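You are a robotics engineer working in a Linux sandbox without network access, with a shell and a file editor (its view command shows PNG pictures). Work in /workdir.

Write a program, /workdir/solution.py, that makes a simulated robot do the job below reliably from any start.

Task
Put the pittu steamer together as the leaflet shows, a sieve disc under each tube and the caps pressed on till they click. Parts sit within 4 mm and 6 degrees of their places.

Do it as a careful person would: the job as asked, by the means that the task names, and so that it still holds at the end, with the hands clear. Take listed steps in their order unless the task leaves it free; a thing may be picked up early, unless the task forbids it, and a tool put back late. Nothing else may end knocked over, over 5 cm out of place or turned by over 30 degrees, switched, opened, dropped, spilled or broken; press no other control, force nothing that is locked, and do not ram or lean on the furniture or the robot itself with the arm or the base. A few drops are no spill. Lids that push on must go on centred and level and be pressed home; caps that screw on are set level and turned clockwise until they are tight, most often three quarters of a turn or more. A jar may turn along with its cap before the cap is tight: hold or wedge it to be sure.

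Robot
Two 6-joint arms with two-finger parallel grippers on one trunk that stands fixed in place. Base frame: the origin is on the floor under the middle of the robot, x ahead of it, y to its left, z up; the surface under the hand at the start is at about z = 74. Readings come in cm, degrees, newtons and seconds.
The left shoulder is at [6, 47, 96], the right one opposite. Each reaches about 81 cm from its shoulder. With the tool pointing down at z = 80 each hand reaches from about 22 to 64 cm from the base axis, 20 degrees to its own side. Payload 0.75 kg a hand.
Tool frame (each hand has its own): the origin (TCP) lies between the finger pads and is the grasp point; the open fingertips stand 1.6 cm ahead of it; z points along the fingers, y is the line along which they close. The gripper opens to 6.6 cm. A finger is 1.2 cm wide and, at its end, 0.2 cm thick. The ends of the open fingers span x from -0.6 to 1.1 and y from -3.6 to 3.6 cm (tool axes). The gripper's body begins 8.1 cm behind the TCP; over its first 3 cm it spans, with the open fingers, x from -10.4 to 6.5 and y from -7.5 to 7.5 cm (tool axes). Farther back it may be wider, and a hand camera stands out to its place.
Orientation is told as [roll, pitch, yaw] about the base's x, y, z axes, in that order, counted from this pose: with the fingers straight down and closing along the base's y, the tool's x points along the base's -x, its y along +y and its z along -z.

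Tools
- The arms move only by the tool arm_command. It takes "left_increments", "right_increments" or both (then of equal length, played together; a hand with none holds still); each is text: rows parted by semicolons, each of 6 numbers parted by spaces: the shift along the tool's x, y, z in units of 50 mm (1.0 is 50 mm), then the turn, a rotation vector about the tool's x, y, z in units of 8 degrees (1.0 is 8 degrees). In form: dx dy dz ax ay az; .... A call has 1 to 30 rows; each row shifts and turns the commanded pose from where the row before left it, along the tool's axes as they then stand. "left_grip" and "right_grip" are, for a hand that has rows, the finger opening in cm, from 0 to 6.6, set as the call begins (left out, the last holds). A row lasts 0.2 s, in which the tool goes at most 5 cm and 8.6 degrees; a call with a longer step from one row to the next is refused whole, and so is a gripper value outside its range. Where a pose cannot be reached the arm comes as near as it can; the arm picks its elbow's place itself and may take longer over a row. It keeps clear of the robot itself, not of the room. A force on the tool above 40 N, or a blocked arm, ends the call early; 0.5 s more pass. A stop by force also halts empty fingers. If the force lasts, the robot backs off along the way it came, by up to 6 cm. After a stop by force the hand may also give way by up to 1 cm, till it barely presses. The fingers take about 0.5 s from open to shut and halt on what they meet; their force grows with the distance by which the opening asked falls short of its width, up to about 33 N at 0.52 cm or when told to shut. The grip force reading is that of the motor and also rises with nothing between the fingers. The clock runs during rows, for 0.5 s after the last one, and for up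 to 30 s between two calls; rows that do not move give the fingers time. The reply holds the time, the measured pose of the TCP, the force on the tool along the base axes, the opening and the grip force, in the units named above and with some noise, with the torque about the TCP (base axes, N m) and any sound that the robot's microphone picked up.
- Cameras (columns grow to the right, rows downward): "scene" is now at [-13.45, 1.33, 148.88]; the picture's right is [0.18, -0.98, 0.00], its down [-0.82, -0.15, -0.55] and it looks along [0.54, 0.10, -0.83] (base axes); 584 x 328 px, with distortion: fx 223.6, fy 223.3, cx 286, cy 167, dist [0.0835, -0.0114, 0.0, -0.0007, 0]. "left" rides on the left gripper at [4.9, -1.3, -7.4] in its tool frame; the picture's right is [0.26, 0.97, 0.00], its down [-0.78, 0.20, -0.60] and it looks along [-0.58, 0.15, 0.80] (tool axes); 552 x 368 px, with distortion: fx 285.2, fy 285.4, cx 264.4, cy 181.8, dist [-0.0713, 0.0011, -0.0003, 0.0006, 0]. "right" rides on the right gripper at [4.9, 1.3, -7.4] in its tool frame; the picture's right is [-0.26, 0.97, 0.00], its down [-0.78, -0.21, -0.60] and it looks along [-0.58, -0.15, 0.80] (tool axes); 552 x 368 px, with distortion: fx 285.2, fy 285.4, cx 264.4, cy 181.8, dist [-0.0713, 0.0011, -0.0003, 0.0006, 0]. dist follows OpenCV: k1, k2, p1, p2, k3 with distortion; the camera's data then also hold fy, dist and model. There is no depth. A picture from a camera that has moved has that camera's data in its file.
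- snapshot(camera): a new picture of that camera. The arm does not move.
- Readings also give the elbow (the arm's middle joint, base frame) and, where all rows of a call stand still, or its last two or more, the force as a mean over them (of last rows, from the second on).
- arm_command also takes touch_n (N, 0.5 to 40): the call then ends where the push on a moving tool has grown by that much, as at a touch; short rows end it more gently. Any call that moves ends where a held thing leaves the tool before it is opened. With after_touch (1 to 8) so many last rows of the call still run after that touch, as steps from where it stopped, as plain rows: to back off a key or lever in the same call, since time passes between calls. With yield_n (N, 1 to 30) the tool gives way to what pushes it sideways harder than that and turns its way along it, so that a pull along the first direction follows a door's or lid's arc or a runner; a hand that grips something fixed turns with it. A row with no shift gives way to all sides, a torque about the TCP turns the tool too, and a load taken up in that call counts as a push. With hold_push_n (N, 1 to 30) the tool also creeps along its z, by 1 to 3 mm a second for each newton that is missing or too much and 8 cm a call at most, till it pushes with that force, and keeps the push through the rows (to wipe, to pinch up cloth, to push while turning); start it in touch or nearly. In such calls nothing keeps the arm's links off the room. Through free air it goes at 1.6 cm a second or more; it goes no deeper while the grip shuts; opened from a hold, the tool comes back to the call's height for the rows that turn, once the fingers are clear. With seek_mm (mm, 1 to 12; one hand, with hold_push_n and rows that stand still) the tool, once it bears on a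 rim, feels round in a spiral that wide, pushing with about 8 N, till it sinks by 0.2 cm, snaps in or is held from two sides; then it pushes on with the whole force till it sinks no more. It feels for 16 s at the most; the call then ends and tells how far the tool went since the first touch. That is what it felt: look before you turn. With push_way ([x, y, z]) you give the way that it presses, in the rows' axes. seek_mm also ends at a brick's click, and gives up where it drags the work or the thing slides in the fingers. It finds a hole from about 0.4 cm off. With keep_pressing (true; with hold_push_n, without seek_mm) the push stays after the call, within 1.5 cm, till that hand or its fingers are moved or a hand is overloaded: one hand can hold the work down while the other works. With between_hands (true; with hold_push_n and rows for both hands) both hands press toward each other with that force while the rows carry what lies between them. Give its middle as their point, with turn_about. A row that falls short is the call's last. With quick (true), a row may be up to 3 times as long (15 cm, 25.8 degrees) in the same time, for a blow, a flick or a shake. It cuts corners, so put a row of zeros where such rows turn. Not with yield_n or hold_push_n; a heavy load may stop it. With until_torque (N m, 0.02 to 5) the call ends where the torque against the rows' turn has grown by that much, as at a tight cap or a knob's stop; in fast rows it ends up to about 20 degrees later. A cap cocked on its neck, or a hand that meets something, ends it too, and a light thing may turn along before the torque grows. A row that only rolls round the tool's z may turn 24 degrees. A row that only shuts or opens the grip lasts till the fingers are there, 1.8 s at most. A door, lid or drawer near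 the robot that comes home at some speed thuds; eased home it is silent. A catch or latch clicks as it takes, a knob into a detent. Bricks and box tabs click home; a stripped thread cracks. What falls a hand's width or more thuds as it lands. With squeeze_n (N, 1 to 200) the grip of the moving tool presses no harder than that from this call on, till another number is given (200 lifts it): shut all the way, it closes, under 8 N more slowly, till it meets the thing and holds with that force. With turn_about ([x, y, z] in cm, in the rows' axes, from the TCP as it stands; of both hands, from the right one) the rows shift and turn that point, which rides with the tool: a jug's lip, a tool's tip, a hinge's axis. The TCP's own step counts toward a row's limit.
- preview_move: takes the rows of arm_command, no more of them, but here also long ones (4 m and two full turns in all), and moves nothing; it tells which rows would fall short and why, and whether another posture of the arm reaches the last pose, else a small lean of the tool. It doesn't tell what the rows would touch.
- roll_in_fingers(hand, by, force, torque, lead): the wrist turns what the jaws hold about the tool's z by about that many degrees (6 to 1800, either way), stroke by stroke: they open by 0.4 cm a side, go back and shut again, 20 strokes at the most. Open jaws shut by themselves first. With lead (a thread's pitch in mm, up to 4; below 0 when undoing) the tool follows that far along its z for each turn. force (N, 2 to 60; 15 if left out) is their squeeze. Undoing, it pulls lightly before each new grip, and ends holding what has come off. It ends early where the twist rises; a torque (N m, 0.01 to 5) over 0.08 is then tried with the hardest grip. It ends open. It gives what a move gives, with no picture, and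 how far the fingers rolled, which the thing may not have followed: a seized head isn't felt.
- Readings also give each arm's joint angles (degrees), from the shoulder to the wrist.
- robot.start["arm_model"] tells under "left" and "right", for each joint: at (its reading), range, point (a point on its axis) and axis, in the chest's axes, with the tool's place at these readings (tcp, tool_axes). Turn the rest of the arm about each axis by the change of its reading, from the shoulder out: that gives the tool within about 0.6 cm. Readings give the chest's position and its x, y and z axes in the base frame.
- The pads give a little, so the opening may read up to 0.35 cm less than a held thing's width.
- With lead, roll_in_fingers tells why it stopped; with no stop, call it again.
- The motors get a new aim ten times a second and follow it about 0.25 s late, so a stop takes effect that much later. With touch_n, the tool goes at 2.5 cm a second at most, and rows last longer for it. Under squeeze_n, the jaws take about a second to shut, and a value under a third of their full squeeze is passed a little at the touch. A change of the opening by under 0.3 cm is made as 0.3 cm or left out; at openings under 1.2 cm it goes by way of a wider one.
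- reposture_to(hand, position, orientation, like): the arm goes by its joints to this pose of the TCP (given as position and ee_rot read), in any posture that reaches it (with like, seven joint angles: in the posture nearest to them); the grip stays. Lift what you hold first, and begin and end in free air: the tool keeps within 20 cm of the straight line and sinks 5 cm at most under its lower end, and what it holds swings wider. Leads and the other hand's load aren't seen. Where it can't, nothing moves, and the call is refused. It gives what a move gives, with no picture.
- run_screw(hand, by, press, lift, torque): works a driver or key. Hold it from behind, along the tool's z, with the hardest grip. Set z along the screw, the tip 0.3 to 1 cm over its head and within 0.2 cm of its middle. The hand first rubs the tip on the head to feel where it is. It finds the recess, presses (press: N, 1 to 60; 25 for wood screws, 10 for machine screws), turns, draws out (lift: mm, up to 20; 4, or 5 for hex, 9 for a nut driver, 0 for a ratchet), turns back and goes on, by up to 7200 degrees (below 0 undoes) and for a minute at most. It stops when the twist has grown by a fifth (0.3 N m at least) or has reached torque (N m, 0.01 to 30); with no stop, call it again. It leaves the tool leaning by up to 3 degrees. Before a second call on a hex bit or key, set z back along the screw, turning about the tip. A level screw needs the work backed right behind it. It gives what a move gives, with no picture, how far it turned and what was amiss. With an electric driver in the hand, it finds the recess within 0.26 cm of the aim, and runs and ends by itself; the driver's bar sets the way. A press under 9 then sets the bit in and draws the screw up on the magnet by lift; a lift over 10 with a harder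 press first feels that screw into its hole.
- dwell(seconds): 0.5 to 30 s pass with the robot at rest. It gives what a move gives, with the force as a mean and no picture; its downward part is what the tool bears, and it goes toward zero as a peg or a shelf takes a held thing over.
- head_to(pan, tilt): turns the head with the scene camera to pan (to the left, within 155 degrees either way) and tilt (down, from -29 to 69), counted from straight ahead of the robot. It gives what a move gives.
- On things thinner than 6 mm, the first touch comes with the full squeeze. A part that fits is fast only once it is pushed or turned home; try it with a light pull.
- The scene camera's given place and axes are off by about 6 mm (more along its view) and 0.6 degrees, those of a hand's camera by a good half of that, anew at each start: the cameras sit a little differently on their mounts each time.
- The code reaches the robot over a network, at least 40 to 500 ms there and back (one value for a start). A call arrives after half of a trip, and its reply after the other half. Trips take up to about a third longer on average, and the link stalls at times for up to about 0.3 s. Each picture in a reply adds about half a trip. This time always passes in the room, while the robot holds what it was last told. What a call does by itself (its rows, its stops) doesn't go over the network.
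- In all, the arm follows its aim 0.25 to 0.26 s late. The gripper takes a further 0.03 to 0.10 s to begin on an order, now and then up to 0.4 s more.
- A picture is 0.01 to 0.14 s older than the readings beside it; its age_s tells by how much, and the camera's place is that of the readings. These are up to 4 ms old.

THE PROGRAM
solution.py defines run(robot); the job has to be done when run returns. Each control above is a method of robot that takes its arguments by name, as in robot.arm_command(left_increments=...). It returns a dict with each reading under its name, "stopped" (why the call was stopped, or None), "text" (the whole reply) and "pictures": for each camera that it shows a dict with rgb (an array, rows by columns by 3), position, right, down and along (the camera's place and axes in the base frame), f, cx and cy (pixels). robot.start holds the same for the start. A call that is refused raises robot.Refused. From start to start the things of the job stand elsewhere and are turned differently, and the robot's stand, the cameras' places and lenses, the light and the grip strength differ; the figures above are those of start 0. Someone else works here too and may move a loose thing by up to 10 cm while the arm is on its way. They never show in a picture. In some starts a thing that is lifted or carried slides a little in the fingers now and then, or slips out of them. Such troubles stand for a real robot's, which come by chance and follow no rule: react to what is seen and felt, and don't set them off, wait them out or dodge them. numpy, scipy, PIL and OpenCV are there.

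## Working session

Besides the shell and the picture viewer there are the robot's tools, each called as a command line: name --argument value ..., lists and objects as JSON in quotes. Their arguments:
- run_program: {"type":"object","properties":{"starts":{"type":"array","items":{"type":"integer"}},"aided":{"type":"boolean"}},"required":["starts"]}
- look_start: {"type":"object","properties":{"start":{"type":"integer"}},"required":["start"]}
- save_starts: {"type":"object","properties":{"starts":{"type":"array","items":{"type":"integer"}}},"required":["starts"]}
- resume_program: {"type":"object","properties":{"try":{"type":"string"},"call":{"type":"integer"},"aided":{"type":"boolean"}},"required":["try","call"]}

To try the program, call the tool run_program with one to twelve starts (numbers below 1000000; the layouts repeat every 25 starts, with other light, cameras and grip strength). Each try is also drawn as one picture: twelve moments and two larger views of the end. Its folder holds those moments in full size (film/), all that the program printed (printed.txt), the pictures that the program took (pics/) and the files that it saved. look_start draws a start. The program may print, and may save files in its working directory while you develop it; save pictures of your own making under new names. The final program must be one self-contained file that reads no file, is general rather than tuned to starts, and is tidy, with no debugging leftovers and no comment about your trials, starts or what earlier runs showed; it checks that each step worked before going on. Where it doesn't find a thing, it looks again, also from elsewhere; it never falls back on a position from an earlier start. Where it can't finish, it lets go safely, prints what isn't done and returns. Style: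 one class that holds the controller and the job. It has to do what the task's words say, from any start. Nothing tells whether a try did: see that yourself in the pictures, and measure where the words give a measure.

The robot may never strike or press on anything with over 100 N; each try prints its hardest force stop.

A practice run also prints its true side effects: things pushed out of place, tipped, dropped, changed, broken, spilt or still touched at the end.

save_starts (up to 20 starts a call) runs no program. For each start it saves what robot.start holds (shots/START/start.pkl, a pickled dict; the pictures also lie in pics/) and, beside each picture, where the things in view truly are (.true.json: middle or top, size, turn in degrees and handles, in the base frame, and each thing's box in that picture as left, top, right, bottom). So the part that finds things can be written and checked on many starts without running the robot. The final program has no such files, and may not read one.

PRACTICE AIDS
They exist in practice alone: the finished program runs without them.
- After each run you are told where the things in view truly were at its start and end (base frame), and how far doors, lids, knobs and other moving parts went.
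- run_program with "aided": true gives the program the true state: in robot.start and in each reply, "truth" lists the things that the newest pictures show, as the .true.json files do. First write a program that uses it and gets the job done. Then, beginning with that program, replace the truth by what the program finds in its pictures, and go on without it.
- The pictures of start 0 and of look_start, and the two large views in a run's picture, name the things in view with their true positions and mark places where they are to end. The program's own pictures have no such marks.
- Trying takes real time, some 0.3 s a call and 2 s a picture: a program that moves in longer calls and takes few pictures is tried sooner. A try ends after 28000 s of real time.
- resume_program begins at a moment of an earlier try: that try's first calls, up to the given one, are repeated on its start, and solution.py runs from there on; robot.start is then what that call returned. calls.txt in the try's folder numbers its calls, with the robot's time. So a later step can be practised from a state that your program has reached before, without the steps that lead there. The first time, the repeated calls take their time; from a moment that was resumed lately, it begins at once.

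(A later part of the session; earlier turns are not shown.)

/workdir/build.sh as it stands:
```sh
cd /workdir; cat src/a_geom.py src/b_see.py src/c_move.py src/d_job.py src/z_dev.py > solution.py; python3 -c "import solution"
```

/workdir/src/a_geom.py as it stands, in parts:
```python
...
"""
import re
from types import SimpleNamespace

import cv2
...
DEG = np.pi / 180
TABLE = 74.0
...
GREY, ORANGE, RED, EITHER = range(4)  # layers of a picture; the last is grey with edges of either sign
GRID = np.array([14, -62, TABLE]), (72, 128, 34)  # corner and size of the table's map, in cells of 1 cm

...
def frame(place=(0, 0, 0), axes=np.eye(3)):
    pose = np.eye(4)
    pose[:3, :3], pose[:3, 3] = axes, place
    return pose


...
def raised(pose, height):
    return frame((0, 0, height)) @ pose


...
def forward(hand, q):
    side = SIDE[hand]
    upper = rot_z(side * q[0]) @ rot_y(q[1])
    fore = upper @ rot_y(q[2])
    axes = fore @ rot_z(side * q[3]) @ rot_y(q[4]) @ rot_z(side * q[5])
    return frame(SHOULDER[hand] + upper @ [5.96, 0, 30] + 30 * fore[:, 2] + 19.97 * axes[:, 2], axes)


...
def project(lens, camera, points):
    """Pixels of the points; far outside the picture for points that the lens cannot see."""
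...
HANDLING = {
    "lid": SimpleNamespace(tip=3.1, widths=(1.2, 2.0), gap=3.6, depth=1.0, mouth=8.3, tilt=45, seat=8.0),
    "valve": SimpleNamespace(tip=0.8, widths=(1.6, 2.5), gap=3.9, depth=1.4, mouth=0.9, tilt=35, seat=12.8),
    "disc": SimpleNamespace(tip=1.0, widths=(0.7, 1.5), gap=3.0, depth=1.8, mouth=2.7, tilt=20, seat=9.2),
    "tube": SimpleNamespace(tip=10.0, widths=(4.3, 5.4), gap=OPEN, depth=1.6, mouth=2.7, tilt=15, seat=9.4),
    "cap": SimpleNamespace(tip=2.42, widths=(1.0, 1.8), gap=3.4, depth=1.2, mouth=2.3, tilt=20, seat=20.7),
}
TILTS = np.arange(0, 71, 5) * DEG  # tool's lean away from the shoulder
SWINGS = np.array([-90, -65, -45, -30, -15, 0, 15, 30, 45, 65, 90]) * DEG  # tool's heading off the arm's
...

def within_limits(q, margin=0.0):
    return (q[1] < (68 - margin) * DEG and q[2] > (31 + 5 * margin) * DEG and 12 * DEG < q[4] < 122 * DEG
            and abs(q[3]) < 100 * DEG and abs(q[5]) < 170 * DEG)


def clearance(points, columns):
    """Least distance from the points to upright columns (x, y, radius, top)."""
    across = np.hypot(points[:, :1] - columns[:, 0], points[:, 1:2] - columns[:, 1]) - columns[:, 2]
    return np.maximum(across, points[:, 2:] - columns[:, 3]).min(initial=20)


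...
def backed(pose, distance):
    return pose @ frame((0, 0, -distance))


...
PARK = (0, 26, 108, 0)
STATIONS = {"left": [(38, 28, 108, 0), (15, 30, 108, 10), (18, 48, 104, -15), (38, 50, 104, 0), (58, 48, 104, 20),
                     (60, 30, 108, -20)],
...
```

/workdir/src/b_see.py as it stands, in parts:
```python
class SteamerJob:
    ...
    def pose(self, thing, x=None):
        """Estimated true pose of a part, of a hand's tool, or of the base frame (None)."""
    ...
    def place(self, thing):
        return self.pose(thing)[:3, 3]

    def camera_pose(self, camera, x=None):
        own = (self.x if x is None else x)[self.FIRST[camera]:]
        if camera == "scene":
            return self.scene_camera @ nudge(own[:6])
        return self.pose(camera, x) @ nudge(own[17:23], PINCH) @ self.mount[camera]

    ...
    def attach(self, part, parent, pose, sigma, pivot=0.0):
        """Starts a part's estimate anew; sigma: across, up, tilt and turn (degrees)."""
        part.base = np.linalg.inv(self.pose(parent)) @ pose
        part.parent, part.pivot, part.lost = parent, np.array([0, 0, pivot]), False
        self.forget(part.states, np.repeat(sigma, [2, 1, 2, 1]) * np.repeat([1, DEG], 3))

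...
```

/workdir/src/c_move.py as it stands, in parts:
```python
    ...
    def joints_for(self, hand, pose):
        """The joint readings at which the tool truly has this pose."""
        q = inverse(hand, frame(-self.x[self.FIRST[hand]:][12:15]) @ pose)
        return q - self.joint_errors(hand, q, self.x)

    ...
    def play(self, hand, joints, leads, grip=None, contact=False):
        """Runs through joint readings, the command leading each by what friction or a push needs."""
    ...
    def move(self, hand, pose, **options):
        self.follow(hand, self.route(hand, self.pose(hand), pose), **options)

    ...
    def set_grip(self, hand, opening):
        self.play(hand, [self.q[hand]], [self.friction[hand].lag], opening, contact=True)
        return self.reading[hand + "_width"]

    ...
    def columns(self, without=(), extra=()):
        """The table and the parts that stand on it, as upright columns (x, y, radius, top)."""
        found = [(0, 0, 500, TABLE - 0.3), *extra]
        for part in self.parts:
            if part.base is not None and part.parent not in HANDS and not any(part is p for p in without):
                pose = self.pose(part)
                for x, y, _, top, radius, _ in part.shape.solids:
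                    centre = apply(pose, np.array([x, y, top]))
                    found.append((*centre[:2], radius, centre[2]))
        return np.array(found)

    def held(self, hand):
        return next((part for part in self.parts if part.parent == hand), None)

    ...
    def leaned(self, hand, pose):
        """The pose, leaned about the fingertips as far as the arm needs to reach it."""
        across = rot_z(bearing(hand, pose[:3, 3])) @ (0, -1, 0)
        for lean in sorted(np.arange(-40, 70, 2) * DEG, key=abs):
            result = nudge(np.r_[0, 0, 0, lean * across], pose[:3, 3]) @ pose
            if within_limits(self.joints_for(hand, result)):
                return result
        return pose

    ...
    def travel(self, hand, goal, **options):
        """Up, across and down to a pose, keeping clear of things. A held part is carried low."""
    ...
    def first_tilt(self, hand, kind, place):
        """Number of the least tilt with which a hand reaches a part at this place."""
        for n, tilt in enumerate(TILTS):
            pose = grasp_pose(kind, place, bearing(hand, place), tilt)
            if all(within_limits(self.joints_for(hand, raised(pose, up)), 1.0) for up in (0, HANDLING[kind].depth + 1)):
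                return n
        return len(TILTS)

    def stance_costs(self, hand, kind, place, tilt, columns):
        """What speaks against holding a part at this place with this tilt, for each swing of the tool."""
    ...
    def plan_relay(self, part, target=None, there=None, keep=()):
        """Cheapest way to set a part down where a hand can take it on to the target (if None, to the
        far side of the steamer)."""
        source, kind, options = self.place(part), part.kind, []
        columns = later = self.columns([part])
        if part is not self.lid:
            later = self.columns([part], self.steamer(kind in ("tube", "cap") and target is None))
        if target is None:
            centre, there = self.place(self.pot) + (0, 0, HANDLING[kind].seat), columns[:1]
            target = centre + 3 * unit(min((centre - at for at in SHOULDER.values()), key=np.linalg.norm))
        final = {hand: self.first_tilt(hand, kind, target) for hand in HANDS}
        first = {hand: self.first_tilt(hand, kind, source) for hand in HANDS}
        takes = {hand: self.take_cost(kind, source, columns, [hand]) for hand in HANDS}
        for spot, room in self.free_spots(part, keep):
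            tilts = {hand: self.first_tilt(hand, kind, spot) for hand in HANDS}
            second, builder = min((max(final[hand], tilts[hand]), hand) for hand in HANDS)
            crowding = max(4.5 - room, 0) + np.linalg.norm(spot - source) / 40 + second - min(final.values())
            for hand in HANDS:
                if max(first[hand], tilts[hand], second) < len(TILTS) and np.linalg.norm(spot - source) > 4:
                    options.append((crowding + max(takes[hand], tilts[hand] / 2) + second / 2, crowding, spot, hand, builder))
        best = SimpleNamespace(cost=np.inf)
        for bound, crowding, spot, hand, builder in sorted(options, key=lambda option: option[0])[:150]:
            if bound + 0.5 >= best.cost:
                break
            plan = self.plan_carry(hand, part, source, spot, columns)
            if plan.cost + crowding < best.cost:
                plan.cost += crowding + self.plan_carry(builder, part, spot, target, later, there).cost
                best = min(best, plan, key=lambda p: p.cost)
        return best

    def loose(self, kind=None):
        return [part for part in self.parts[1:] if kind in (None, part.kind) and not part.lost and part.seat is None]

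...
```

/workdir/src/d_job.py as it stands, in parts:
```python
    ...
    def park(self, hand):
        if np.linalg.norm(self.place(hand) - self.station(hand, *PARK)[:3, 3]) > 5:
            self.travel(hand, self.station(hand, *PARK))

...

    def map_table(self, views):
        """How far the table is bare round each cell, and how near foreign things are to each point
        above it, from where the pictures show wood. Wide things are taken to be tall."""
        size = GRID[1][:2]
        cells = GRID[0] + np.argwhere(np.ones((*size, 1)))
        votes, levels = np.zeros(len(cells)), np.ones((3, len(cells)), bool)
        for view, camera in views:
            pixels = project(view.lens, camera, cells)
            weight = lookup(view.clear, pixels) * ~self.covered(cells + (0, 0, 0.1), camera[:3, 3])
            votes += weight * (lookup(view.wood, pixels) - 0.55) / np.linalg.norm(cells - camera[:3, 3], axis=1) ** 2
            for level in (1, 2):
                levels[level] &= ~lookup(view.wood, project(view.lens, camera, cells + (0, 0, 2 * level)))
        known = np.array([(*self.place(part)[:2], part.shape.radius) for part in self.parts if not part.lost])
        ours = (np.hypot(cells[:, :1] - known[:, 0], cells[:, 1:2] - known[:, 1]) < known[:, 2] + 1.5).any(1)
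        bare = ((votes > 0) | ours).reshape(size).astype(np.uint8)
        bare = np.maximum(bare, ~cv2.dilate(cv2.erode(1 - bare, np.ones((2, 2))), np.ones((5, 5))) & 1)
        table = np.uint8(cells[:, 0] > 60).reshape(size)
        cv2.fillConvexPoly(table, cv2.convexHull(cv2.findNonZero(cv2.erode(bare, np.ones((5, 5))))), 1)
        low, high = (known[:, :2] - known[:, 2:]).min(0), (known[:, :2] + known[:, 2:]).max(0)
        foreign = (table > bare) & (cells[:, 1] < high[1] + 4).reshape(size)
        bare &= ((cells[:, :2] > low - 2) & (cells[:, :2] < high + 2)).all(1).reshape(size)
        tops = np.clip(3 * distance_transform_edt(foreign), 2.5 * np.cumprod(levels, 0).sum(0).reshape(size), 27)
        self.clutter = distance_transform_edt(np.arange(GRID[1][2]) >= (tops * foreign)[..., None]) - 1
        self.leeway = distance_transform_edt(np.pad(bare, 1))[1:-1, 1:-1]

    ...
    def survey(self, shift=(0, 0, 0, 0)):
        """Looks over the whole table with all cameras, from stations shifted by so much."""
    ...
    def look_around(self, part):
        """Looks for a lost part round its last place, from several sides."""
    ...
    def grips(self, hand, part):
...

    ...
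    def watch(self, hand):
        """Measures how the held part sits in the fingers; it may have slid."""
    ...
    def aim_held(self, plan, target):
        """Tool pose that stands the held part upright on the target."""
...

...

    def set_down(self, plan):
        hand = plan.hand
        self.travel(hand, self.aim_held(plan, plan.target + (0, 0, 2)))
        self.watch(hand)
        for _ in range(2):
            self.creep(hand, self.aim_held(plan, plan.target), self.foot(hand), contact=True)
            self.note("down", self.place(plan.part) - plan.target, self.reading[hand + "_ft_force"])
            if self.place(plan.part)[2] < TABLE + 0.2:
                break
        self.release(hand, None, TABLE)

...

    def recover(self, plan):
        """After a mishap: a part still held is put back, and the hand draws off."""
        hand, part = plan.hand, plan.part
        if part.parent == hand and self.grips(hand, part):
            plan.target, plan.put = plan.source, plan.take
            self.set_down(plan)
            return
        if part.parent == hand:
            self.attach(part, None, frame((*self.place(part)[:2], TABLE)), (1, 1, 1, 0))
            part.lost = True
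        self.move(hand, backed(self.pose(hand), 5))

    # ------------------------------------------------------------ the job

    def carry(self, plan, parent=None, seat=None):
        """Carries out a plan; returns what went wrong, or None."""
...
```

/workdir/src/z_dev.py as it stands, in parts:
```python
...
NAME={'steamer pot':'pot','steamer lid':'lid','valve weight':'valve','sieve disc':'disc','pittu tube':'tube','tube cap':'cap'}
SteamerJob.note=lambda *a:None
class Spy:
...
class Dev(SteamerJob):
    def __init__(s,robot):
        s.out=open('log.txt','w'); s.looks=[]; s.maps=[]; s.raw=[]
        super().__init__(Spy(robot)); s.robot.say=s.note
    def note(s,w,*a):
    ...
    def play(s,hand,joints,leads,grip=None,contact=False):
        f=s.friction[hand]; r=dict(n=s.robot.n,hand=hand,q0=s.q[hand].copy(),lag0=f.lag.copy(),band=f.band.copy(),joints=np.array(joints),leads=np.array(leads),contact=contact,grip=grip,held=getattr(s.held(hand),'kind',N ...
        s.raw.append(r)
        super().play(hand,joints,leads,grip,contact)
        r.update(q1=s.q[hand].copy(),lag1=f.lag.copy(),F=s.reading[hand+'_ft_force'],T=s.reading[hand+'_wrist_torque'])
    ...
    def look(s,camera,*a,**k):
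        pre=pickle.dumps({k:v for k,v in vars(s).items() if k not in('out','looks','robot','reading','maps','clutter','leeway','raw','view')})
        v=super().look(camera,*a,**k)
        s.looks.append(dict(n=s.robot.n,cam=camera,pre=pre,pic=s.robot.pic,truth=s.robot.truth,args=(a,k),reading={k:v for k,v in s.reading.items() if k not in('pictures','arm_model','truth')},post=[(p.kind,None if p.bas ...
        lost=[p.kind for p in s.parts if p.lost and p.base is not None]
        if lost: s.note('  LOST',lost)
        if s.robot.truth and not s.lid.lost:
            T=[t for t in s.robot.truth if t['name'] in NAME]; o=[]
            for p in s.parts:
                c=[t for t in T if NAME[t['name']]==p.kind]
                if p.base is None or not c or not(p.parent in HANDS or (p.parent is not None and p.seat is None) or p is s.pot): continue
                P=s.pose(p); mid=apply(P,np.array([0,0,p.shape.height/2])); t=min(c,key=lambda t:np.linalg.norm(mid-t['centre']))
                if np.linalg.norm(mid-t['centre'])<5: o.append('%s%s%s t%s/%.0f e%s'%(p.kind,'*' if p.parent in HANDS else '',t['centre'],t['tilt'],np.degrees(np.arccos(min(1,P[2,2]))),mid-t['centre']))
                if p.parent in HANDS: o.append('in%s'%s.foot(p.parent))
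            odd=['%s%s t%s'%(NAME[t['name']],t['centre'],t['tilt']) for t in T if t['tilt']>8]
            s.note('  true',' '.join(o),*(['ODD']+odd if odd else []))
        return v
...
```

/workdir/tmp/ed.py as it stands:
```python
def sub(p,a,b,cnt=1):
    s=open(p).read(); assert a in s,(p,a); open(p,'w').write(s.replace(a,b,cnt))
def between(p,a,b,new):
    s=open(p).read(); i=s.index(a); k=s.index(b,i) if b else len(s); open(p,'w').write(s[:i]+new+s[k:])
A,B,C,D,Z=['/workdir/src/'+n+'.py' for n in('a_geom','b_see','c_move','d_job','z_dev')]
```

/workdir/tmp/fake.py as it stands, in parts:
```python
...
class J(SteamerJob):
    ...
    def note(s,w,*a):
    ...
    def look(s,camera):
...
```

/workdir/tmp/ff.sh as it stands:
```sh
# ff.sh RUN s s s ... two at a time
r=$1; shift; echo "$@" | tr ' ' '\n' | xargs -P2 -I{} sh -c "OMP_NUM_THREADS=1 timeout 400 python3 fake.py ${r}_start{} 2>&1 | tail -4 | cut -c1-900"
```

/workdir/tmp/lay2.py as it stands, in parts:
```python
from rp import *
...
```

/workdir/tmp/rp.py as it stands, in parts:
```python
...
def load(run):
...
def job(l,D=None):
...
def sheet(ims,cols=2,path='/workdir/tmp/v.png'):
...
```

```bash
cd /workdir/tmp && python3 lay2.py 19 20 21 && tail -5 ../runs/017_start21/log.txt | cut -c1-200; grep -n -E "^ *(20[89]|21[0-9]|22[0-9]) " ../runs/017_start21/log.txt | cut -c1-250; grep -E "^ *(29|30|3[0-9]|5[0-9]|6[0-6]) " ../runs/017_start20/log.txt | grep -v "try" | cut -c1-200 | head -50
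```

```text
    ~~~~~~~~~~~~~^^^^^^^^^^^^^^^^^^^^^^^^^^^^^^^^^^^
  File "solution.py", line 1391, in assemble
    raise RuntimeError(f"no hand can reach a {kind}")
RuntimeError: no hand can reach a disc

255:209 fit lid 0.79/0.3 disc 1.00/0.8 tube 0.90/0.8 tube 0.80/0.5 tube 0.25/0.2 cap 1.00/0.3
256:209 fit lid 0.80/0.3 disc 1.00/0.8 tube 0.90/0.8 tube 0.80/0.5 cap 1.00/0.3
257:209   true pot[44.0, 9.5, 78.4] t0/0 e[ 0.22 -0.64  0.  ]
258:209 plan disc cost=21.3 hand=right tilt=55.0 take=15.0 put=-45.0 source=[59.2  0.7 74. ] target=[ 30. -12.  74.] final=False cpu 81
259:209 travel right [1.3, 1.3] short 0 top 91.54 15
260:213 fit disc 0.90/0.9
261:213   true pot[44.0, 9.5, 78.4] t0/0 e[ 0.22 -0.64  0.  ]
262:215 fit disc 0.90/0.9
263:215   true pot[44.0, 9.5, 78.4] t0/0 e[ 0.22 -0.64  0.  ]
264:216 pickmiss [-0.02  0.03 -0.02]
265:217 grip disc 1.05 33.3 [0.28 0.8  0.27 0.11 0.09 0.36] [0.21 0.73 0.41 0.13 0.11 0.31]
266:219 fit disc 0.89/0.9
267:219   true pot[44.0, 9.5, 78.4] t0/0 e[ 0.22 -0.64  0.  ] disc*[58.9, 1.3, 77.3] t1/2 e[ 0.15 -0.58 -0.09] in[ 1.67 -0.01  2.04]
268:219 travel right [1.7, 1.5] short 0 top 81.55 29
269:224 fit disc 0.93/0.9 cap 0.83/0.3 cap 0.46/0.6 cap 0.68/0.8
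270:224   true pot[44.0, 9.5, 78.4] t0/0 e[ 0.21 -0.64  0.  ] disc*[30.1, -11.5, 77.2] t1/1 e[ 0.1  -0.66  0.1 ] in[ 1.67 -0.    2.04]
271:225   REPLY arm_command None right hand out of reach, approached as far as the arm can: row 5 (row 5: the arm would meet the robot's body; short by 0.3 cm and 0.0 degrees) | the right wrist leant on something, up to 20 N 6.55 1.05
272:225 MISHAP the right arm was stopped: out of reach
273:225 travel right [1.8, 1.7] short 0 top 89.03 20
274:226   REPLY arm_command None the right wrist leant on something, up to 20 N 6.55 1.05
275:229 fit disc 0.98/0.9
276:229   true pot[44.0, 9.5, 78.4] t0/0 e[ 0.21 -0.64  0.  ] disc*[59.1, 1.2, 77.2] t1/0 e[ 0.17 -0.43 -0.07] in[ 1.71 -0.01  2.07]
 30 fit pot 0.99/1.0 lid 0.77/0.8 disc 0.21/1.0 disc 1.00/0.9 disc 1.00/1.0 tube 0.71/1.0 tube 0.98/0.4 tube 0.94/1.0 cap 1.00/1.0 cap 1.00/0.7
 30 fit pot 0.99/1.0 lid 0.77/0.8 disc 1.00/0.9 disc 1.00/1.0 tube 0.72/1.0 tube 0.98/0.4 tube 0.94/1.0 cap 1.00/1.0 cap 1.00/0.7
 30   LOST ['disc']
 30   true pot[36.0, 27.7, 78.4] t0/0 e[-0.31 -0.01  0.02]
 30 travel right [15.3, 15.5] short 0 top 104.0 12
 32 fit disc 1.00/1.0 tube 0.97/0.4 tube 0.97/1.0 cap 1.00/0.8 cap 1.00/1.0
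 32   LOST ['disc']
 32   true pot[36.0, 27.7, 78.4] t0/0 e[-0.33 -0.02  0.02]
 32 travel right [15.3, 15.5] short 0 top 104.0 9
 34 fit disc 1.00/1.0 tube 0.98/0.5 tube 0.94/0.4 cap 1.00/0.3
 34   LOST ['disc']
 34   true pot[36.0, 27.7, 78.4] t0/0 e[-0.33 -0.02  0.02]
 34 travel right [15.3, 19.5] short 0 top 108.0 11
 37 fit tube 0.30/0.3 tube 0.89/1.0 tube 0.88/1.0 cap 0.94/0.5 cap 0.92/1.0
 37 fit tube 0.89/1.0 tube 0.88/1.0 cap 0.95/0.5 cap 0.92/1.0
 37   LOST ['disc']
 37   true pot[36.0, 27.7, 78.4] t0/0 e[-0.33 -0.02  0.02]
 37 travel right [18.2, 15.5] short 0 top 108.3 13
 38 travel left [19.5, 19.5] short 0 top 108.07 13
 52 fit pot 0.99/0.7 lid 0.71/0.4 disc 1.00/1.0 disc 1.00/1.0 tube 0.90/0.7 tube 0.85/1.0 cap 1.00/1.0 cap 1.00/1.0 cap 1.00/1.0
 52   LOST ['disc']
 52   true pot[36.0, 27.7, 78.4] t0/0 e[-0.34 -0.01  0.02]
 52 travel left [19.5, 19.5] short 0 top 108.15 16
 53 travel right [15.5, 19.5] short 0 top 108.32 17
 55 fit pot 0.96/0.3 lid 0.72/0.4 disc 1.00/1.0 tube 0.65/1.0 tube 0.96/1.0 tube 0.93/1.0 cap 0.96/1.0 cap 1.00/1.0 cap 1.00/0.9
 55   true pot[36.0, 27.7, 78.4] t0/0 e[-0.34  0.    0.02]
 55 travel right [19.3, 15.1] short 0 top 107.8 10
 58 fit pot 0.86/0.6 lid 0.79/0.8 disc 1.00/1.0 disc 1.00/1.0 tube 0.71/1.0 cap 0.98/1.0 cap 1.00/1.0 cap 1.00/0.9
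 58   true pot[36.0, 27.7, 78.4] t0/0 e[-0.34  0.    0.02]
 58 travel right [15.9, 15.3] short 0 top 104.8 12
 61 fit disc 1.00/0.5 tube 0.99/0.4 cap 0.98/1.0 cap 1.00/1.0 cap 0.94/0.7
 61   true pot[36.0, 27.7, 78.4] t0/0 e[-0.34  0.    0.02]
 61 travel right [14.9, 9.6] short 0 top 104.0 10
 63 fit disc 0.96/0.9 tube 0.91/0.8
 63   true pot[36.0, 27.7, 78.4] t0/0 e[-0.33  0.01  0.02]
 63 travel right [9.5, 16.4] short 0 top 108.0 11
 66 fit disc 1.00/0.6 tube 0.56/0.5 tube 0.95/0.4 tube 0.84/1.0 cap 1.00/0.4 cap 0.93/0.9
 66   true pot[36.0, 27.7, 78.4] t0/0 e[-0.33  0.01  0.02]
 66 plan lid cost=1.0 hand=left tilt=0.0 take=-15.0 put=0.0 source=[47.  50.2 74. ] target=[35.7 27.7 82. ] final=True cpu 21
 66 travel right [16.5, 15.5] short 0 top 108.44 15
```

View /workdir/tmp/v.png

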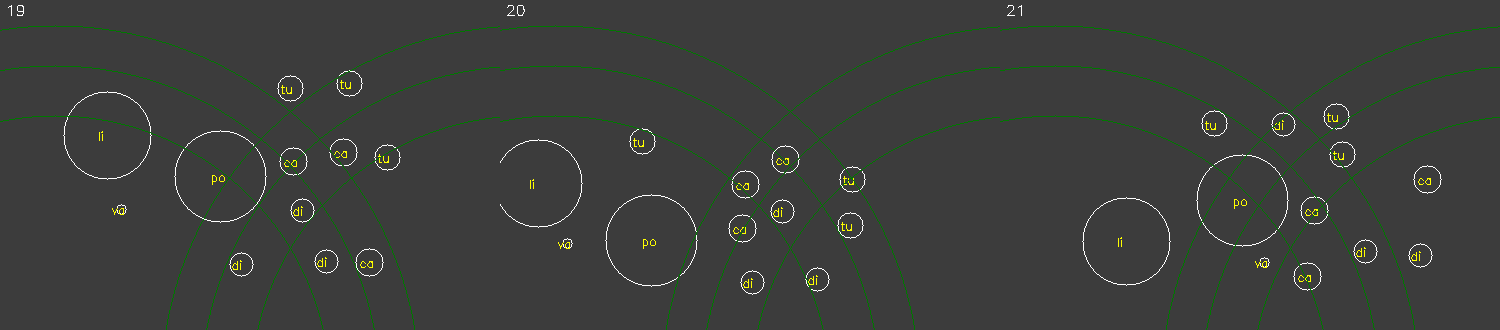

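```bash
cd /workdir/tmp && python3 map.py 017_start19 017_start20 017_start21 >/dev/null 2>&1; cp v.png v2.png; python3 lay2.py 19 20 21; cat map.py
```

```text
from rp import *
ims=[]
for run in sys.argv[1:]:
    D=pickle.load(open(f'/workdir/runs/{run}/looks.pkl','rb')); k=4
    n,lee,cl=D['maps'][0]; lee=np.float64(lee); cl=np.float64(cl)
    top=(cl<0).sum(2)
    im=np.zeros((72,128,3),np.uint8)+40; im[lee>0]=(110,70,40); im[top>0]=(60,60,255); im[top>3]=(0,200,200); im[top>8]=(255,60,60)
    im=cv2.resize(im[::-1,::-1],None,fx=k,fy=k,interpolation=cv2.INTER_NEAREST).copy()
    P=lambda x,y:(int((65.5-y)*k),int((85.5-x)*k))
    for kind,pose,lost,*_ in D['looks'][n-1]['post']:
        if pose is not None: cv2.circle(im,P(*pose[:2,3]),int(S.SHAPES[kind].radius*k),(255,255,255),1); cv2.putText(im,kind[:2],P(pose[0,3]-1,pose[1,3]+2),0,0.35,(255,255,0),1)
    seen={}
    for l in D['looks'][:12]:
        for t in l['truth'] or []:
            if not any(w in t['name'] for w in('steamer','valve','sieve','tube')): seen[t['name'],tuple(t['centre'])]=t
    for t in seen.values(): cv2.circle(im,P(*t['centre'][:2]),int(min(t['size'][:2])/2*k),(255,0,255),1)
    cv2.putText(im,run,(5,15),0,0.5,(255,255,255),1); ims.append(im)
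sheet(ims,3)
```

View /workdir/tmp/v2.png

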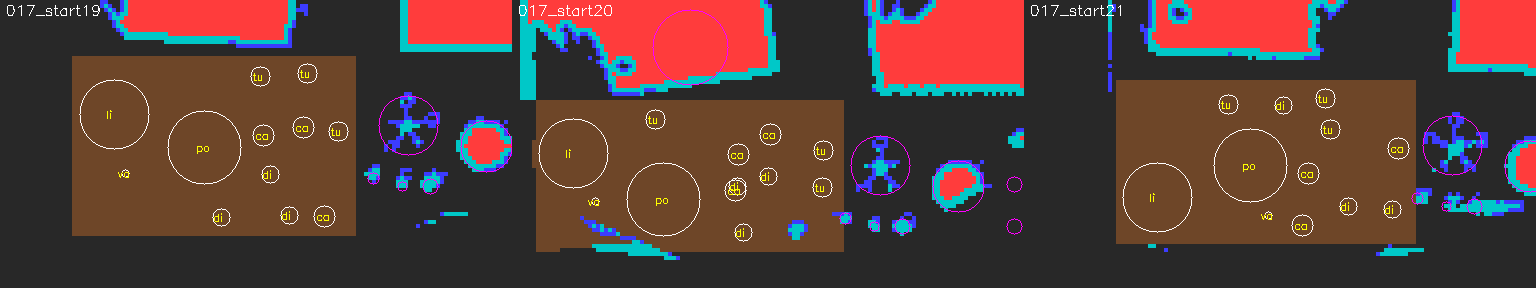

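```bash
cd /workdir/tmp && cat > dbg1.py <<'E'
from rp import *
np.set_printoptions(precision=2,suppress=True,linewidth=200)
for run,kind in (('017_start20','valve'),('017_start19','tube')):
    D=pickle.load(open(f'/workdir/runs/{run}/looks.pkl','rb'))
    l=D['looks'][-1]; j=job(l,None); j.leeway,j.clutter=[np.float64(m) for m in D["maps"][-1][1:]]
    print(run,len(D['maps']))
    for p in j.loose(kind):
        pl=j.place(p); print(kind,pl,[ (h,j.first_tilt(h,kind,pl)) for h in S.HANDS])
        for h in S.HANDS:
            for t in S.TILTS[j.first_tilt(h,kind,pl):][:4]:
                print(h,t/S.DEG,j.stance_costs(h,kind,pl,t,j.columns([p])))
        print(j.plan_relay(p).cost)
E
python3 dbg1.py
```

```text
017_start20 2
valve [35.04 44.57 74.  ] [('left', 0), ('right', 15)]
left 0.0 [inf inf inf inf inf inf inf inf inf inf inf]
left 5.0 [inf inf inf inf inf inf inf inf inf inf inf]
left 10.0 [inf inf inf inf inf inf inf inf inf inf inf]
left 14.999999999999998 [inf inf inf inf inf inf inf inf inf inf inf]
inf
017_start19 1
tube [66.28  0.19 73.99] [('left', 12), ('right', 15)]
left 59.99999999999999 [inf inf inf inf inf inf inf inf inf inf inf]
left 65.0 [inf inf inf inf inf inf inf inf inf inf inf]
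left 70.0 [inf inf inf inf inf inf inf inf inf inf inf]
inf
tube [52.67 17.09 83.4 ] [('left', 1), ('right', 15)]
left 5.0 [ inf  inf 1.5  1.14 0.77 0.15 1.09 1.59 1.51  inf  inf]
left 10.0 [ inf 2.17 1.5  1.02 0.66 0.15 1.36 1.86 1.75 2.17  inf]
left 14.999999999999998 [ inf 2.17 1.5  1.   0.57 0.34 1.79 2.29 2.24 2.17  inf]
left 20.0 [ inf 2.17 1.5  1.   0.52 0.8  2.4  2.9  2.94 2.17  inf]
2.0600078168405926
```

```bash
cd /workdir && python3 -c "
import pickle
s=pickle.load(open('shots/0/start.pkl','rb'))
for j in s['arm_model']['left']['joints'] if 'joints' in s['arm_model']['left'] else s['arm_model']['left'].items(): print(j)
print({k:(v if k not in('pictures','arm_model','text') else '..') for k,v in s.items()})
"; ls runs/017_start21/film; python3 -c "
from PIL import Image
print(Image.open('/workdir/runs/017_start21/film.png').size)"
```

```text
('at', [59.86, 11.99, 0.0, 72.79, 0.09, 96.42, 59.67])
('range', [[-175.0, 175.0], [-104.0, 70.0], [0.0, 0.0], [2.0, 178.0], [-175.0, 175.0], [-105.0, 126.0], [-175.0, 175.0]])
('point', [[6.0, 47.0, -4.8], [6.0, 47.0, 0.0], [6.0, 47.0, 0.0], [12.05, 36.57, 28.11], [22.05, 19.35, 29.93], [27.06, 10.74, 30.84], [26.93, 10.92, 20.37]])
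('axis', [[0.0, 0.0, -1.0], [0.8648, 0.5021, 0.0], [0.0, 0.0, 0.0], [0.8648, 0.5021, 0.0], [-0.5001, 0.8612, -0.0909], [0.8649, 0.502, -0.0016], [0.0119, -0.0173, 0.9998]])
('slides', [False, False, False, False, False, False, False])
('tcp', [26.83, 11.08, 10.87])
('tool_axes', [[-0.9999, 0.0025, 0.0111], [0.0027, 0.9998, 0.0172], [-0.0111, 0.0173, -0.9998]])
{'stopped': None, 'text': '..', 't': 0.0, 'left_position': [26.83, 11.08, 106.87], 'left_ee_rot': [1.0, 0.6, -0.1], 'left_ft_force': [-0.2, 0.3, 0.3], 'left_wrist_torque': [-0.01, 0.0, 0.0], 'left_width': 6.59, 'left_gripper_force': 0.1, 'left_joint angles': [59.9, 12.0, 0.0, 72.8, 0.1, 96.4, 59.7], 'left_elbow': [12.09, 36.59, 124.1], 'right_position': [33.54, -10.6, 97.1], 'right_ee_rot': [-1.0, 0.8, 0.3], 'right_ft_force': [0.1, -0.3, 0.6], 'right_wrist_torque': [0.03, -0.03, 0.0], 'right_width': 6.59, 'right_gripper_force': 0.0, 'right_joint angles': [52.9, 21.3, 0.0, 77.7, 0.1, 82.3, 52.5], 'right_elbow': [15.9, -33.9, 121.82], 'chest position': [0.01, -0.01, 95.99], 'chest axes': [[1.0, 0.0, 0.0], [0.0, 1.0, 0.0], [0.0, 0.0, 1.0]], 'head pan, tilt': [10.4, 56.5], 'pictures': '..', 'arm_model': '..'}
00_0s.png
01_27s.png
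02_48s.png
03_75s.png
04_100s.png
05_126s.png
06_166s.png
07_218s.png
08_283s.png
09_350s.png
10_410s.png
11_501s.png
(1280, 1000)
```

View /workdir/runs/017_start21/film.png

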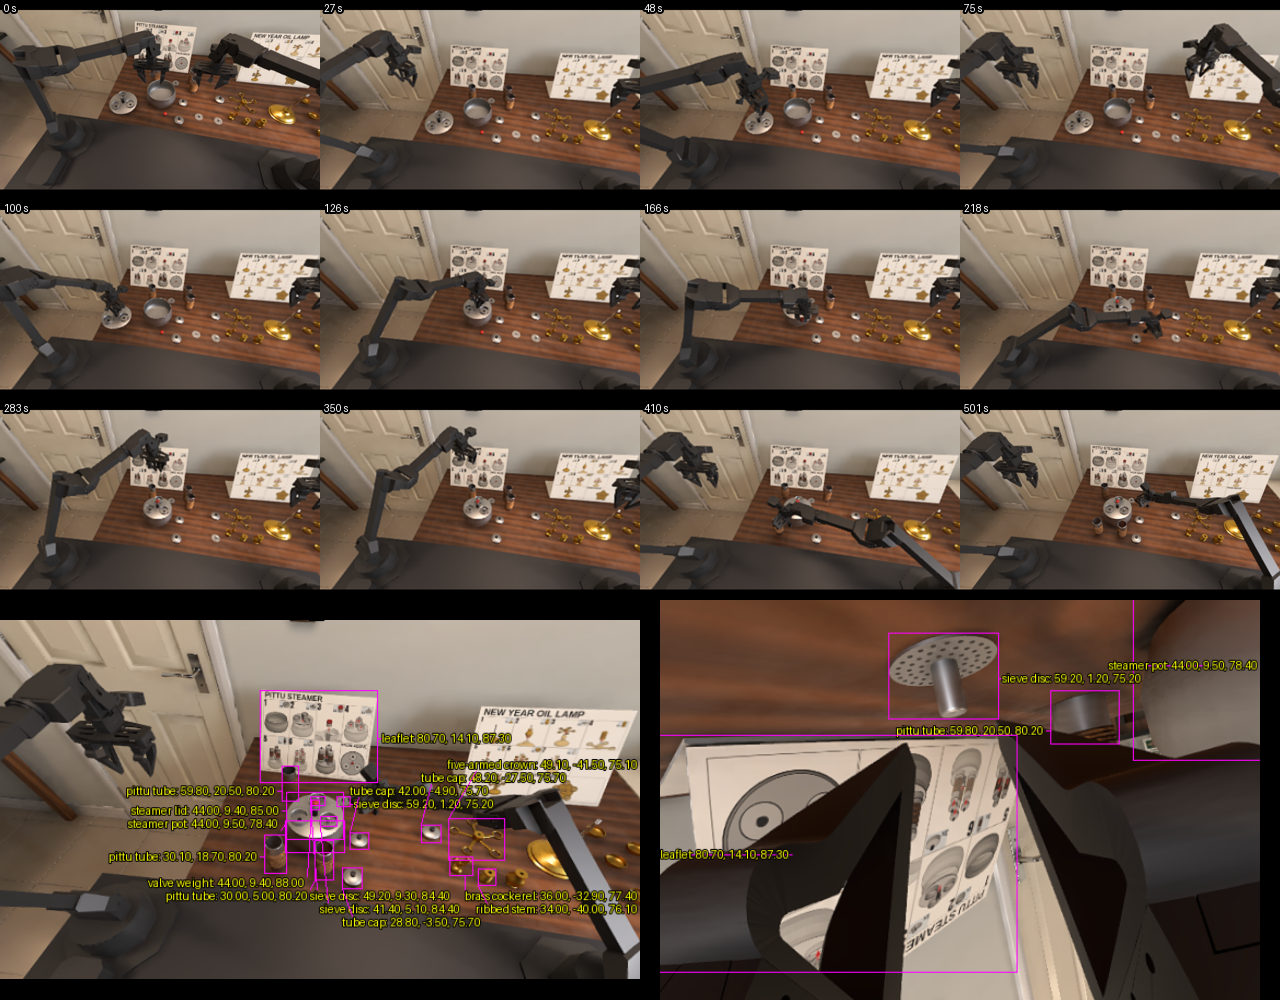

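```bash
cd /workdir/tmp && cat > dbg2.py <<'E'
from rp import *
D=load('017_start20'); ims=[]
for l in D['looks'][:12]: print(l['n'],l['cam'])
for k in (0,1,2,6):
    l=D['looks'][k]; j=job(l); j.verbose=False; v=j.look(l['cam']); im=v.rgb.copy()
    im[~v.wood&v.clear]=im[~v.wood&v.clear]//2+np.uint8([0,0,100])
    cam=j.camera_pose(l['cam'])
    for x in (15,20,25,30):
        for z,c in ((74,(255,255,0)),(83.3,(0,255,0))):
            P=S.project(v.lens,cam,np.array([(x,y,z) for y in range(-60,61,5)],float))
            for p in P:
                if 0<=p[0]<im.shape[1] and 0<=p[1]<im.shape[0]: cv2.circle(im,tuple(np.int32(p)),1+(x==20),c,-1)
    ims.append(im)
sheet(ims,2)
E
python3 dbg2.py
```

```text
10 scene
12 left
14 left
17 left
19 left
21 left
24 left
27 right
30 right
32 right
34 right
37 right
```

View /workdir/tmp/v.png

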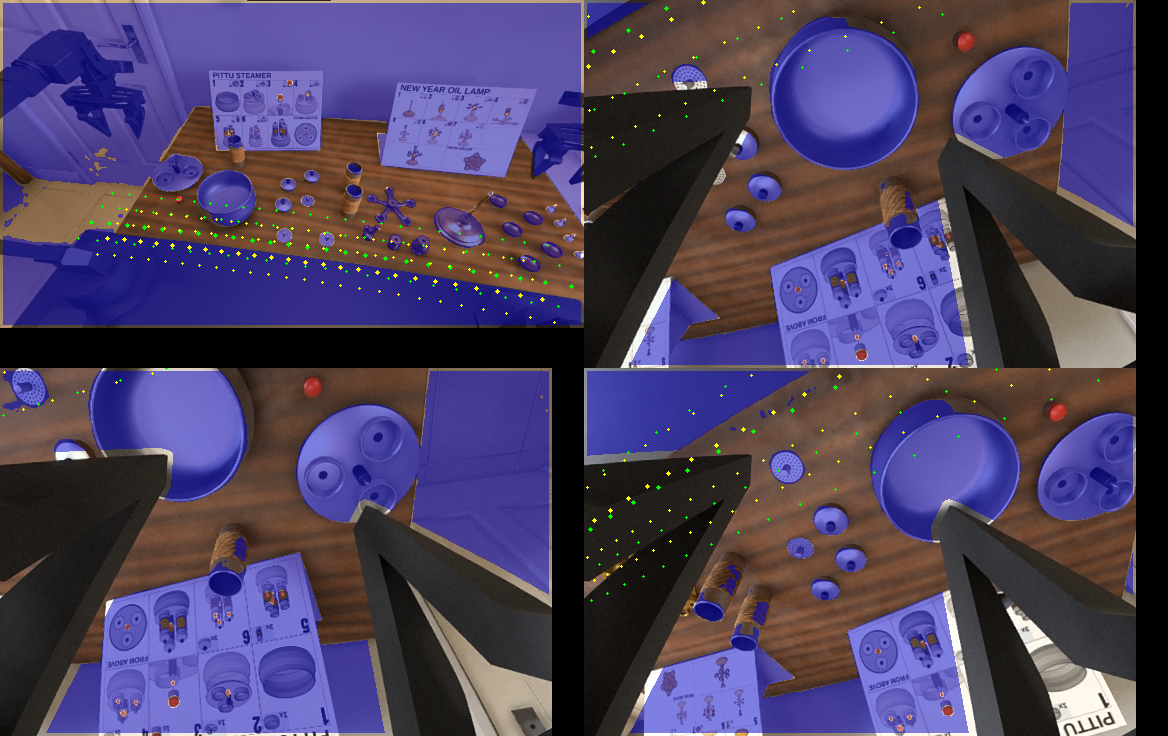

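```bash
cd /workdir && cat runs/01[5-7]_start*/log.txt | awk '$2=="grip"{print $3,$4}' | sort | uniq -c | awk '{printf "%s:%s(%s) ",$2,$3,$1}'; echo; for r in 016_start1 016_start13 017_start23 017_start15; do echo == $r; n=$(grep -m1 "left the tool" runs/$r/log.txt | awk '{print $1}'); grep -m1 "left the tool" runs/$r/log.txt | cut -c1-90; g=$(awk -v n=$n '$2=="grip" && $1<=n {l=$1} END{print l}' runs/$r/log.txt); sed -n "${g},${n}p" runs/$r/calls.txt | tr '\n' ';'; echo; done; cat shots/0/pics/*scene*.true.json | head -c 1500
```

```text
cap:1.4(5) cap:1.41(7) cap:1.42(8) cap:1.43(24) cap:1.44(42) cap:1.45(10) disc:1.03(3) disc:1.04(14) disc:1.05(39) disc:1.06(27) disc:1.07(9) disc:1.08(2) lid:1.7(3) lid:1.71(5) lid:1.72(14) lid:1.73(5) lid:1.75(1) tube:4.68(3) tube:4.69(3) tube:4.7(12) tube:4.71(6) tube:4.72(24) tube:4.73(3) tube:4.74(11) tube:4.75(19) tube:4.76(22) tube:4.77(11) tube:4.78(4) tube:4.79(3) tube:5.0(1) tube:5.21(1) valve:1.95(1) valve:2.03(3) valve:2.04(2) valve:2.05(5) valve:2.06(2) valve:2.07(3) valve:2.08(2) valve:2.09(3) valve:2.1(1) valve:2.11(2) 
== 016_start1
429   REPLY arm_command stopped in row 10 (left hand): the held thing left the tool; the c
425 898.9 s arm_command;426 900.3 s arm_command;427 900.5 s snapshot;428 904.4 s arm_command;429 907.1 s arm_command;
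== 016_start13
238   REPLY arm_command stopped in row 14 (right hand): the held thing left the tool; the 
231 432.7 s arm_command;232 434.0 s arm_command;233 434.2 s snapshot;234 437.2 s arm_command;235 441.2 s arm_command;236 442.4 s arm_command;237 442.6 s snapshot;238 447.8 s arm_command;
== 017_start23
 55   REPLY arm_command stopped in row 5 (left hand): the held thing left the tool; the co
52 99.0 s arm_command;53 100.2 s arm_command;54 100.3 s snapshot;55 102.8 s arm_command;
== 017_start15
460   REPLY arm_command stopped in row 1 (left hand): the held thing left the tool; the co
458 815.8 s arm_command;459 817.0 s arm_command;460 818.0 s arm_command;
{"time_s": 0.0, "things": [{"name": "steamer pot", "centre": [42.7, 12.3, 78.4], "size": [18.6, 18.6, 8.8], "yaw": 88.0, "tilt": 0, "foot_top_z": [74.0, 82.8], "box": [260, 118, 306, 164]}, {"name": "steamer lid", "centre": [54.1, 33.3, 77.0], "size": [17.6, 17.6, 6.0], "yaw": 175.0, "tilt": 0, "foot_top_z": [74.0, 80.0], "box": [221, 105, 261, 135]}, {"name": "valve weight", "centre": [39.6, 30.1, 75.2], "size": [2.2, 2.2, 2.4], "yaw": 85.0, "tilt": 0, "foot_top_z": [74.0, 76.4], "box": [236, 142, 243, 150]}, {"name": "sieve disc", "centre": [28.7, -4.8, 75.2], "size": [4.7, 4.7, 2.4], "yaw": 174.0, "tilt": 0, "foot_top_z": [74.0, 76.4], "box": [314, 178, 327, 189]}, {"name": "pittu tube", "centre": [60.1, 12.6, 80.2], "size": [5.3, 5.3, 12.5], "yaw": -156.0, "tilt": 0, "foot_top_z": [74.0, 86.5], "box": [283, 103, 291, 119]}, {"name": "sieve disc", "centre": [58.0, -25.6, 75.2], "size": [4.7, 4.7, 2.4], "yaw": -60.0, "tilt": 0, "foot_top_z": [74.0, 76.4], "box": [372, 128, 381, 137]}, {"name": "pittu tube", "centre": [57.6, -3.3, 80.2], "size": [5.3, 5.3, 12.5], "yaw": 174.0, "tilt": 0, "foot_top_z": [74.0, 86.5],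 "box": [318, 101, 331, 131]}, {"name": "sieve disc", "centre": [29.3, -26.9, 75.2], "size": [4.7, 4.7, 2.4], "yaw": -120.0, "tilt": 0, "foot_top_z": [74.0, 76.4], "box": [374, 185, 389, 197]}, {"name": "pittu tube", "centre": [56.0, -15.5, 80.2], "size": [5.3, 5.3, 12.5], "yaw": 51.0, "tilt": 0, "foot_top_z": [74.0, 86.5], "box": [345, 122, 362, 138]}, {"name": "t
```

```bash
cd /workdir && cp -r src src_v3 && cat > tmp/e1.py <<'E'
from ed import *
sub(A,'widths=(0.7, 1.5)','widths=(0.8, 1.25)'); sub(A,'widths=(1.0, 1.8)','widths=(1.25, 1.7)')
sub(A,'GRID = np','PLATFORM = (-982, 0, 1000, 84)  # what the arms stand on, as a column (x, y, radius, top)\nGRID = np')
between(A,'def within_limits','def clearance','''def within_reach(q, margin=0.0):
    return q[1] < (68 - margin) * DEG and q[2] > (31 + 5 * margin) * DEG


def within_limits(q, margin=0.0):
    """Also keeps the wrist from its stops, and from stretching straight."""
    return within_reach(q, margin) and 12 * DEG < q[4] < 122 * DEG and abs(q[3]) < 115 * DEG and abs(q[5]) < 170 * DEG


''')
sub(A,'TILTS = np.arange(0, 71, 5)','TILTS = np.arange(0, 76, 5)')
sub(A,'[(38, 28, 108, 0), (15, 30, 108, 10)','[(38, 26, 108, 0), (12, 24, 108, 10)')
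sub(C,'found = [(0, 0, 500, TABLE - 0.3), *extra]','found = [(0, 0, 500, TABLE - 0.3), PLATFORM, *extra]')
sub(C,'if all(within_limits(self.joints_for(hand, raised(pose, up)), 1.0)','if all(within_reach(self.joints_for(hand, raised(pose, up)), 1.0)')
sub(C,'''            if within_limits(self.joints_for(hand, result)):
''','''            q = self.joints_for(hand, result)
            if within_limits(q) and (not lean or abs(q[3]) < 90 * DEG):
''')
sub(C,"self.place(self.pot) + (0, 0, HANDLING[kind].seat), columns[:1]","self.place(self.pot) + (0, 0, HANDLING[kind].seat), columns[:2]")
sub(D,"foreign = (table > bare) & (cells[:, 1] < high[1] + 4).reshape(size)","foreign = (table > bare) & ((votes < 0) & (cells[:, 0] > 25) & (cells[:, 1] < high[1] + 4)).reshape(size)")
E
PYTHONPATH=tmp python3 tmp/e1.py && sh build.sh && cd tmp && ls ../runs | grep -E "^01[5-7]" | tr '\n' ' ' && sh ff.sh 017 19 21
```

```text
015_start0 015_start5 016_start1 016_start10 016_start11 016_start12 016_start13 016_start2 016_start3 016_start4 016_start6 016_start7 016_start8 016_start9 017_start14 017_start15 017_start16 017_start17 017_start18 017_start19 017_start20 017_start21 017_start22 017_start23 017_start24 017_start9 017_start19 OK calls 280 cpu 25
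    lid 0.7 l t0 +0/-15 | valve 1.5 l t0 | disc 2.2 l t0 +0/-15 | disc 3.6 l t5 +0/+45 | disc 3.7 l t10 -30/+0 | tube 2.5 r t0 ->(40,-4) | tube 1.0 l t10 | tube 6.4 r t40 ->(40,0) | tube 0.7 l t5 | tube 8.4 r t60 +0/-15 ->(32,12) | tube 0.0 l t0 | cap 2.6 r t0 ->(32,-10) | cap 1.5 l t15 | cap 2.9 r t5 ->(40,-4) | cap 1.0 l t10 | cap 3.9 r t20 +15/+0 ->(38,0) | cap 0.0 l t0
017_start21 OK calls 293 cpu 63
    lid 0.3 l t0 | valve 4.7 l t10 +65/+0 | disc 9.6 l t30 ->(54,24) | disc 2.6 l t5 +0/+15 | disc 4.7 r t15 +45/+0 | tube 29.4 l t15 ->(60,20) | tube 31.1 r t25 ->(30,14) | tube 14.3 r t5 ->(30,4) | disc 17.6 r t45 +15/+30 ->(34,-12) | disc 3.7 l t20 | tube 1.0 l t10 | tube 0.7 l t5 | tube 1.0 l t10 | cap 1.5 l t15 | cap 2.6 r t0 ->(30,-10) | cap 1.0 l t10 | cap 3.2 r t15 ->(32,-4) | cap 0.0 l t0
```

```bash
cd /workdir && cat > tmp/e2.py <<'E'
from ed import *
between(D,'    def recover(self','    # ------------------------------------------------------------ the job','''    def recover(self, plan):
        """After a mishap: a part still held is put back, and the hand draws off."""
        hand, part = plan.hand, plan.part
        plan.target, plan.put = plan.source, plan.take
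        for attempt in range(3):
            with suppress(RuntimeError):
                if part.parent == hand and self.grips(hand, part):
                    return self.set_down(plan, watched=not attempt)
                if part.parent == hand:
                    self.attach(part, None, frame((*self.place(part)[:2], TABLE)), (1, 1, 1, 0))
                    part.lost = True
                return self.move(hand, backed(self.pose(hand), 5))

''')
sub(D,'''    def set_down(self, plan):
        hand = plan.hand
        self.travel(hand, self.aim_held(plan, plan.target + (0, 0, 2)))
        self.watch(hand)
''','''    def set_down(self, plan, watched=True):
        hand = plan.hand
        self.travel(hand, self.aim_held(plan, plan.target + (0, 0, 2)))
        if watched:
            self.watch(hand)
''')
sub(A,'import re\n','import re\nfrom contextlib import suppress\n')
sub(Z,'''        s.raw.append(r)
''','''        part=s.held(hand)
        if DROP and part is not None and not contact and part.kind==s.drop_kind and s.drop_at is not None:
            P=np.array([forward(hand,q)[:3,3] for q in [s.q[hand],*joints]]); way=np.linalg.norm(np.diff(P,axis=0),axis=1).cumsum()
            if way[-1]>s.drop_at:
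                k=int(np.searchsorted(way,s.drop_at)); s.drop_at=None
                super().play(hand,joints[:k+1],leads[:k+1],grip,contact)
                s.note('DROP',part.kind,s.place(part),'from pot %.1f'%np.hypot(*(s.place(part)-s.place(s.pot))[:2]))
                s.set_grip(hand,min(6.6,s.reading[hand+'_width']+0.8)); s.robot.dwell(seconds=1); s.set_grip(hand,0); s.dropped.append(part)
                raise RuntimeError('dropped')
            s.drop_at-=way[-1]
        s.raw.append(r)
''')
sub(Z,'''    def map_table(''','''    def carry(s,plan,*a):
        s.drop_at=None
        if DROP and not any(p is plan.part for p in s.dropped) and getattr(plan,'final',0):
            s.drop_at=s.rng.uniform(0.15,1)*(np.linalg.norm((plan.target-plan.source)[:2])+plan.target[2]-TABLE+14)
        return super().carry(plan,*a)
    def find_all(s):
        lost=[p for p in s.dropped if p.lost]
        if DROP==1 and lost:
            try: s.look_around(lost[0])
            except RuntimeError as e: s.note('lookfail',e)
            s.park('left'); s.park('right'); s.look('scene')
            s.note('FELL',lost[0].kind,'found' if not lost[0].lost else 'NOT found',[(t['centre'],t['tilt']) for t in s.robot.truth if NAME.get(t['name'])==lost[0].kind],'pot',s.place(s.pot))
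            if lost[0].lost:
                s.survey((0,0,0,0)); raise KeyError('stop')
        super().find_all()
    def map_table(''')
sub(Z,"s.raw=[]\n","s.raw=[]; s.dropped=[]; s.drop_at=None\n        s.rng=np.random.default_rng(int(abs(sum(robot.start['left_position'])*1000+robot.start['pictures']['scene']['f']*100))); s.drop_kind=s.rng.choice(DROP_KINDS)\n")
sub(Z,"SteamerJob.note=","DROP=0; DROP_KINDS=['tube']\nSteamerJob.note=")
sub(Z,"'raw','view')","'raw','view','dropped','rng')")
E
PYTHONPATH=tmp python3 tmp/e2.py && sh build.sh
```

```text
(no output)
```

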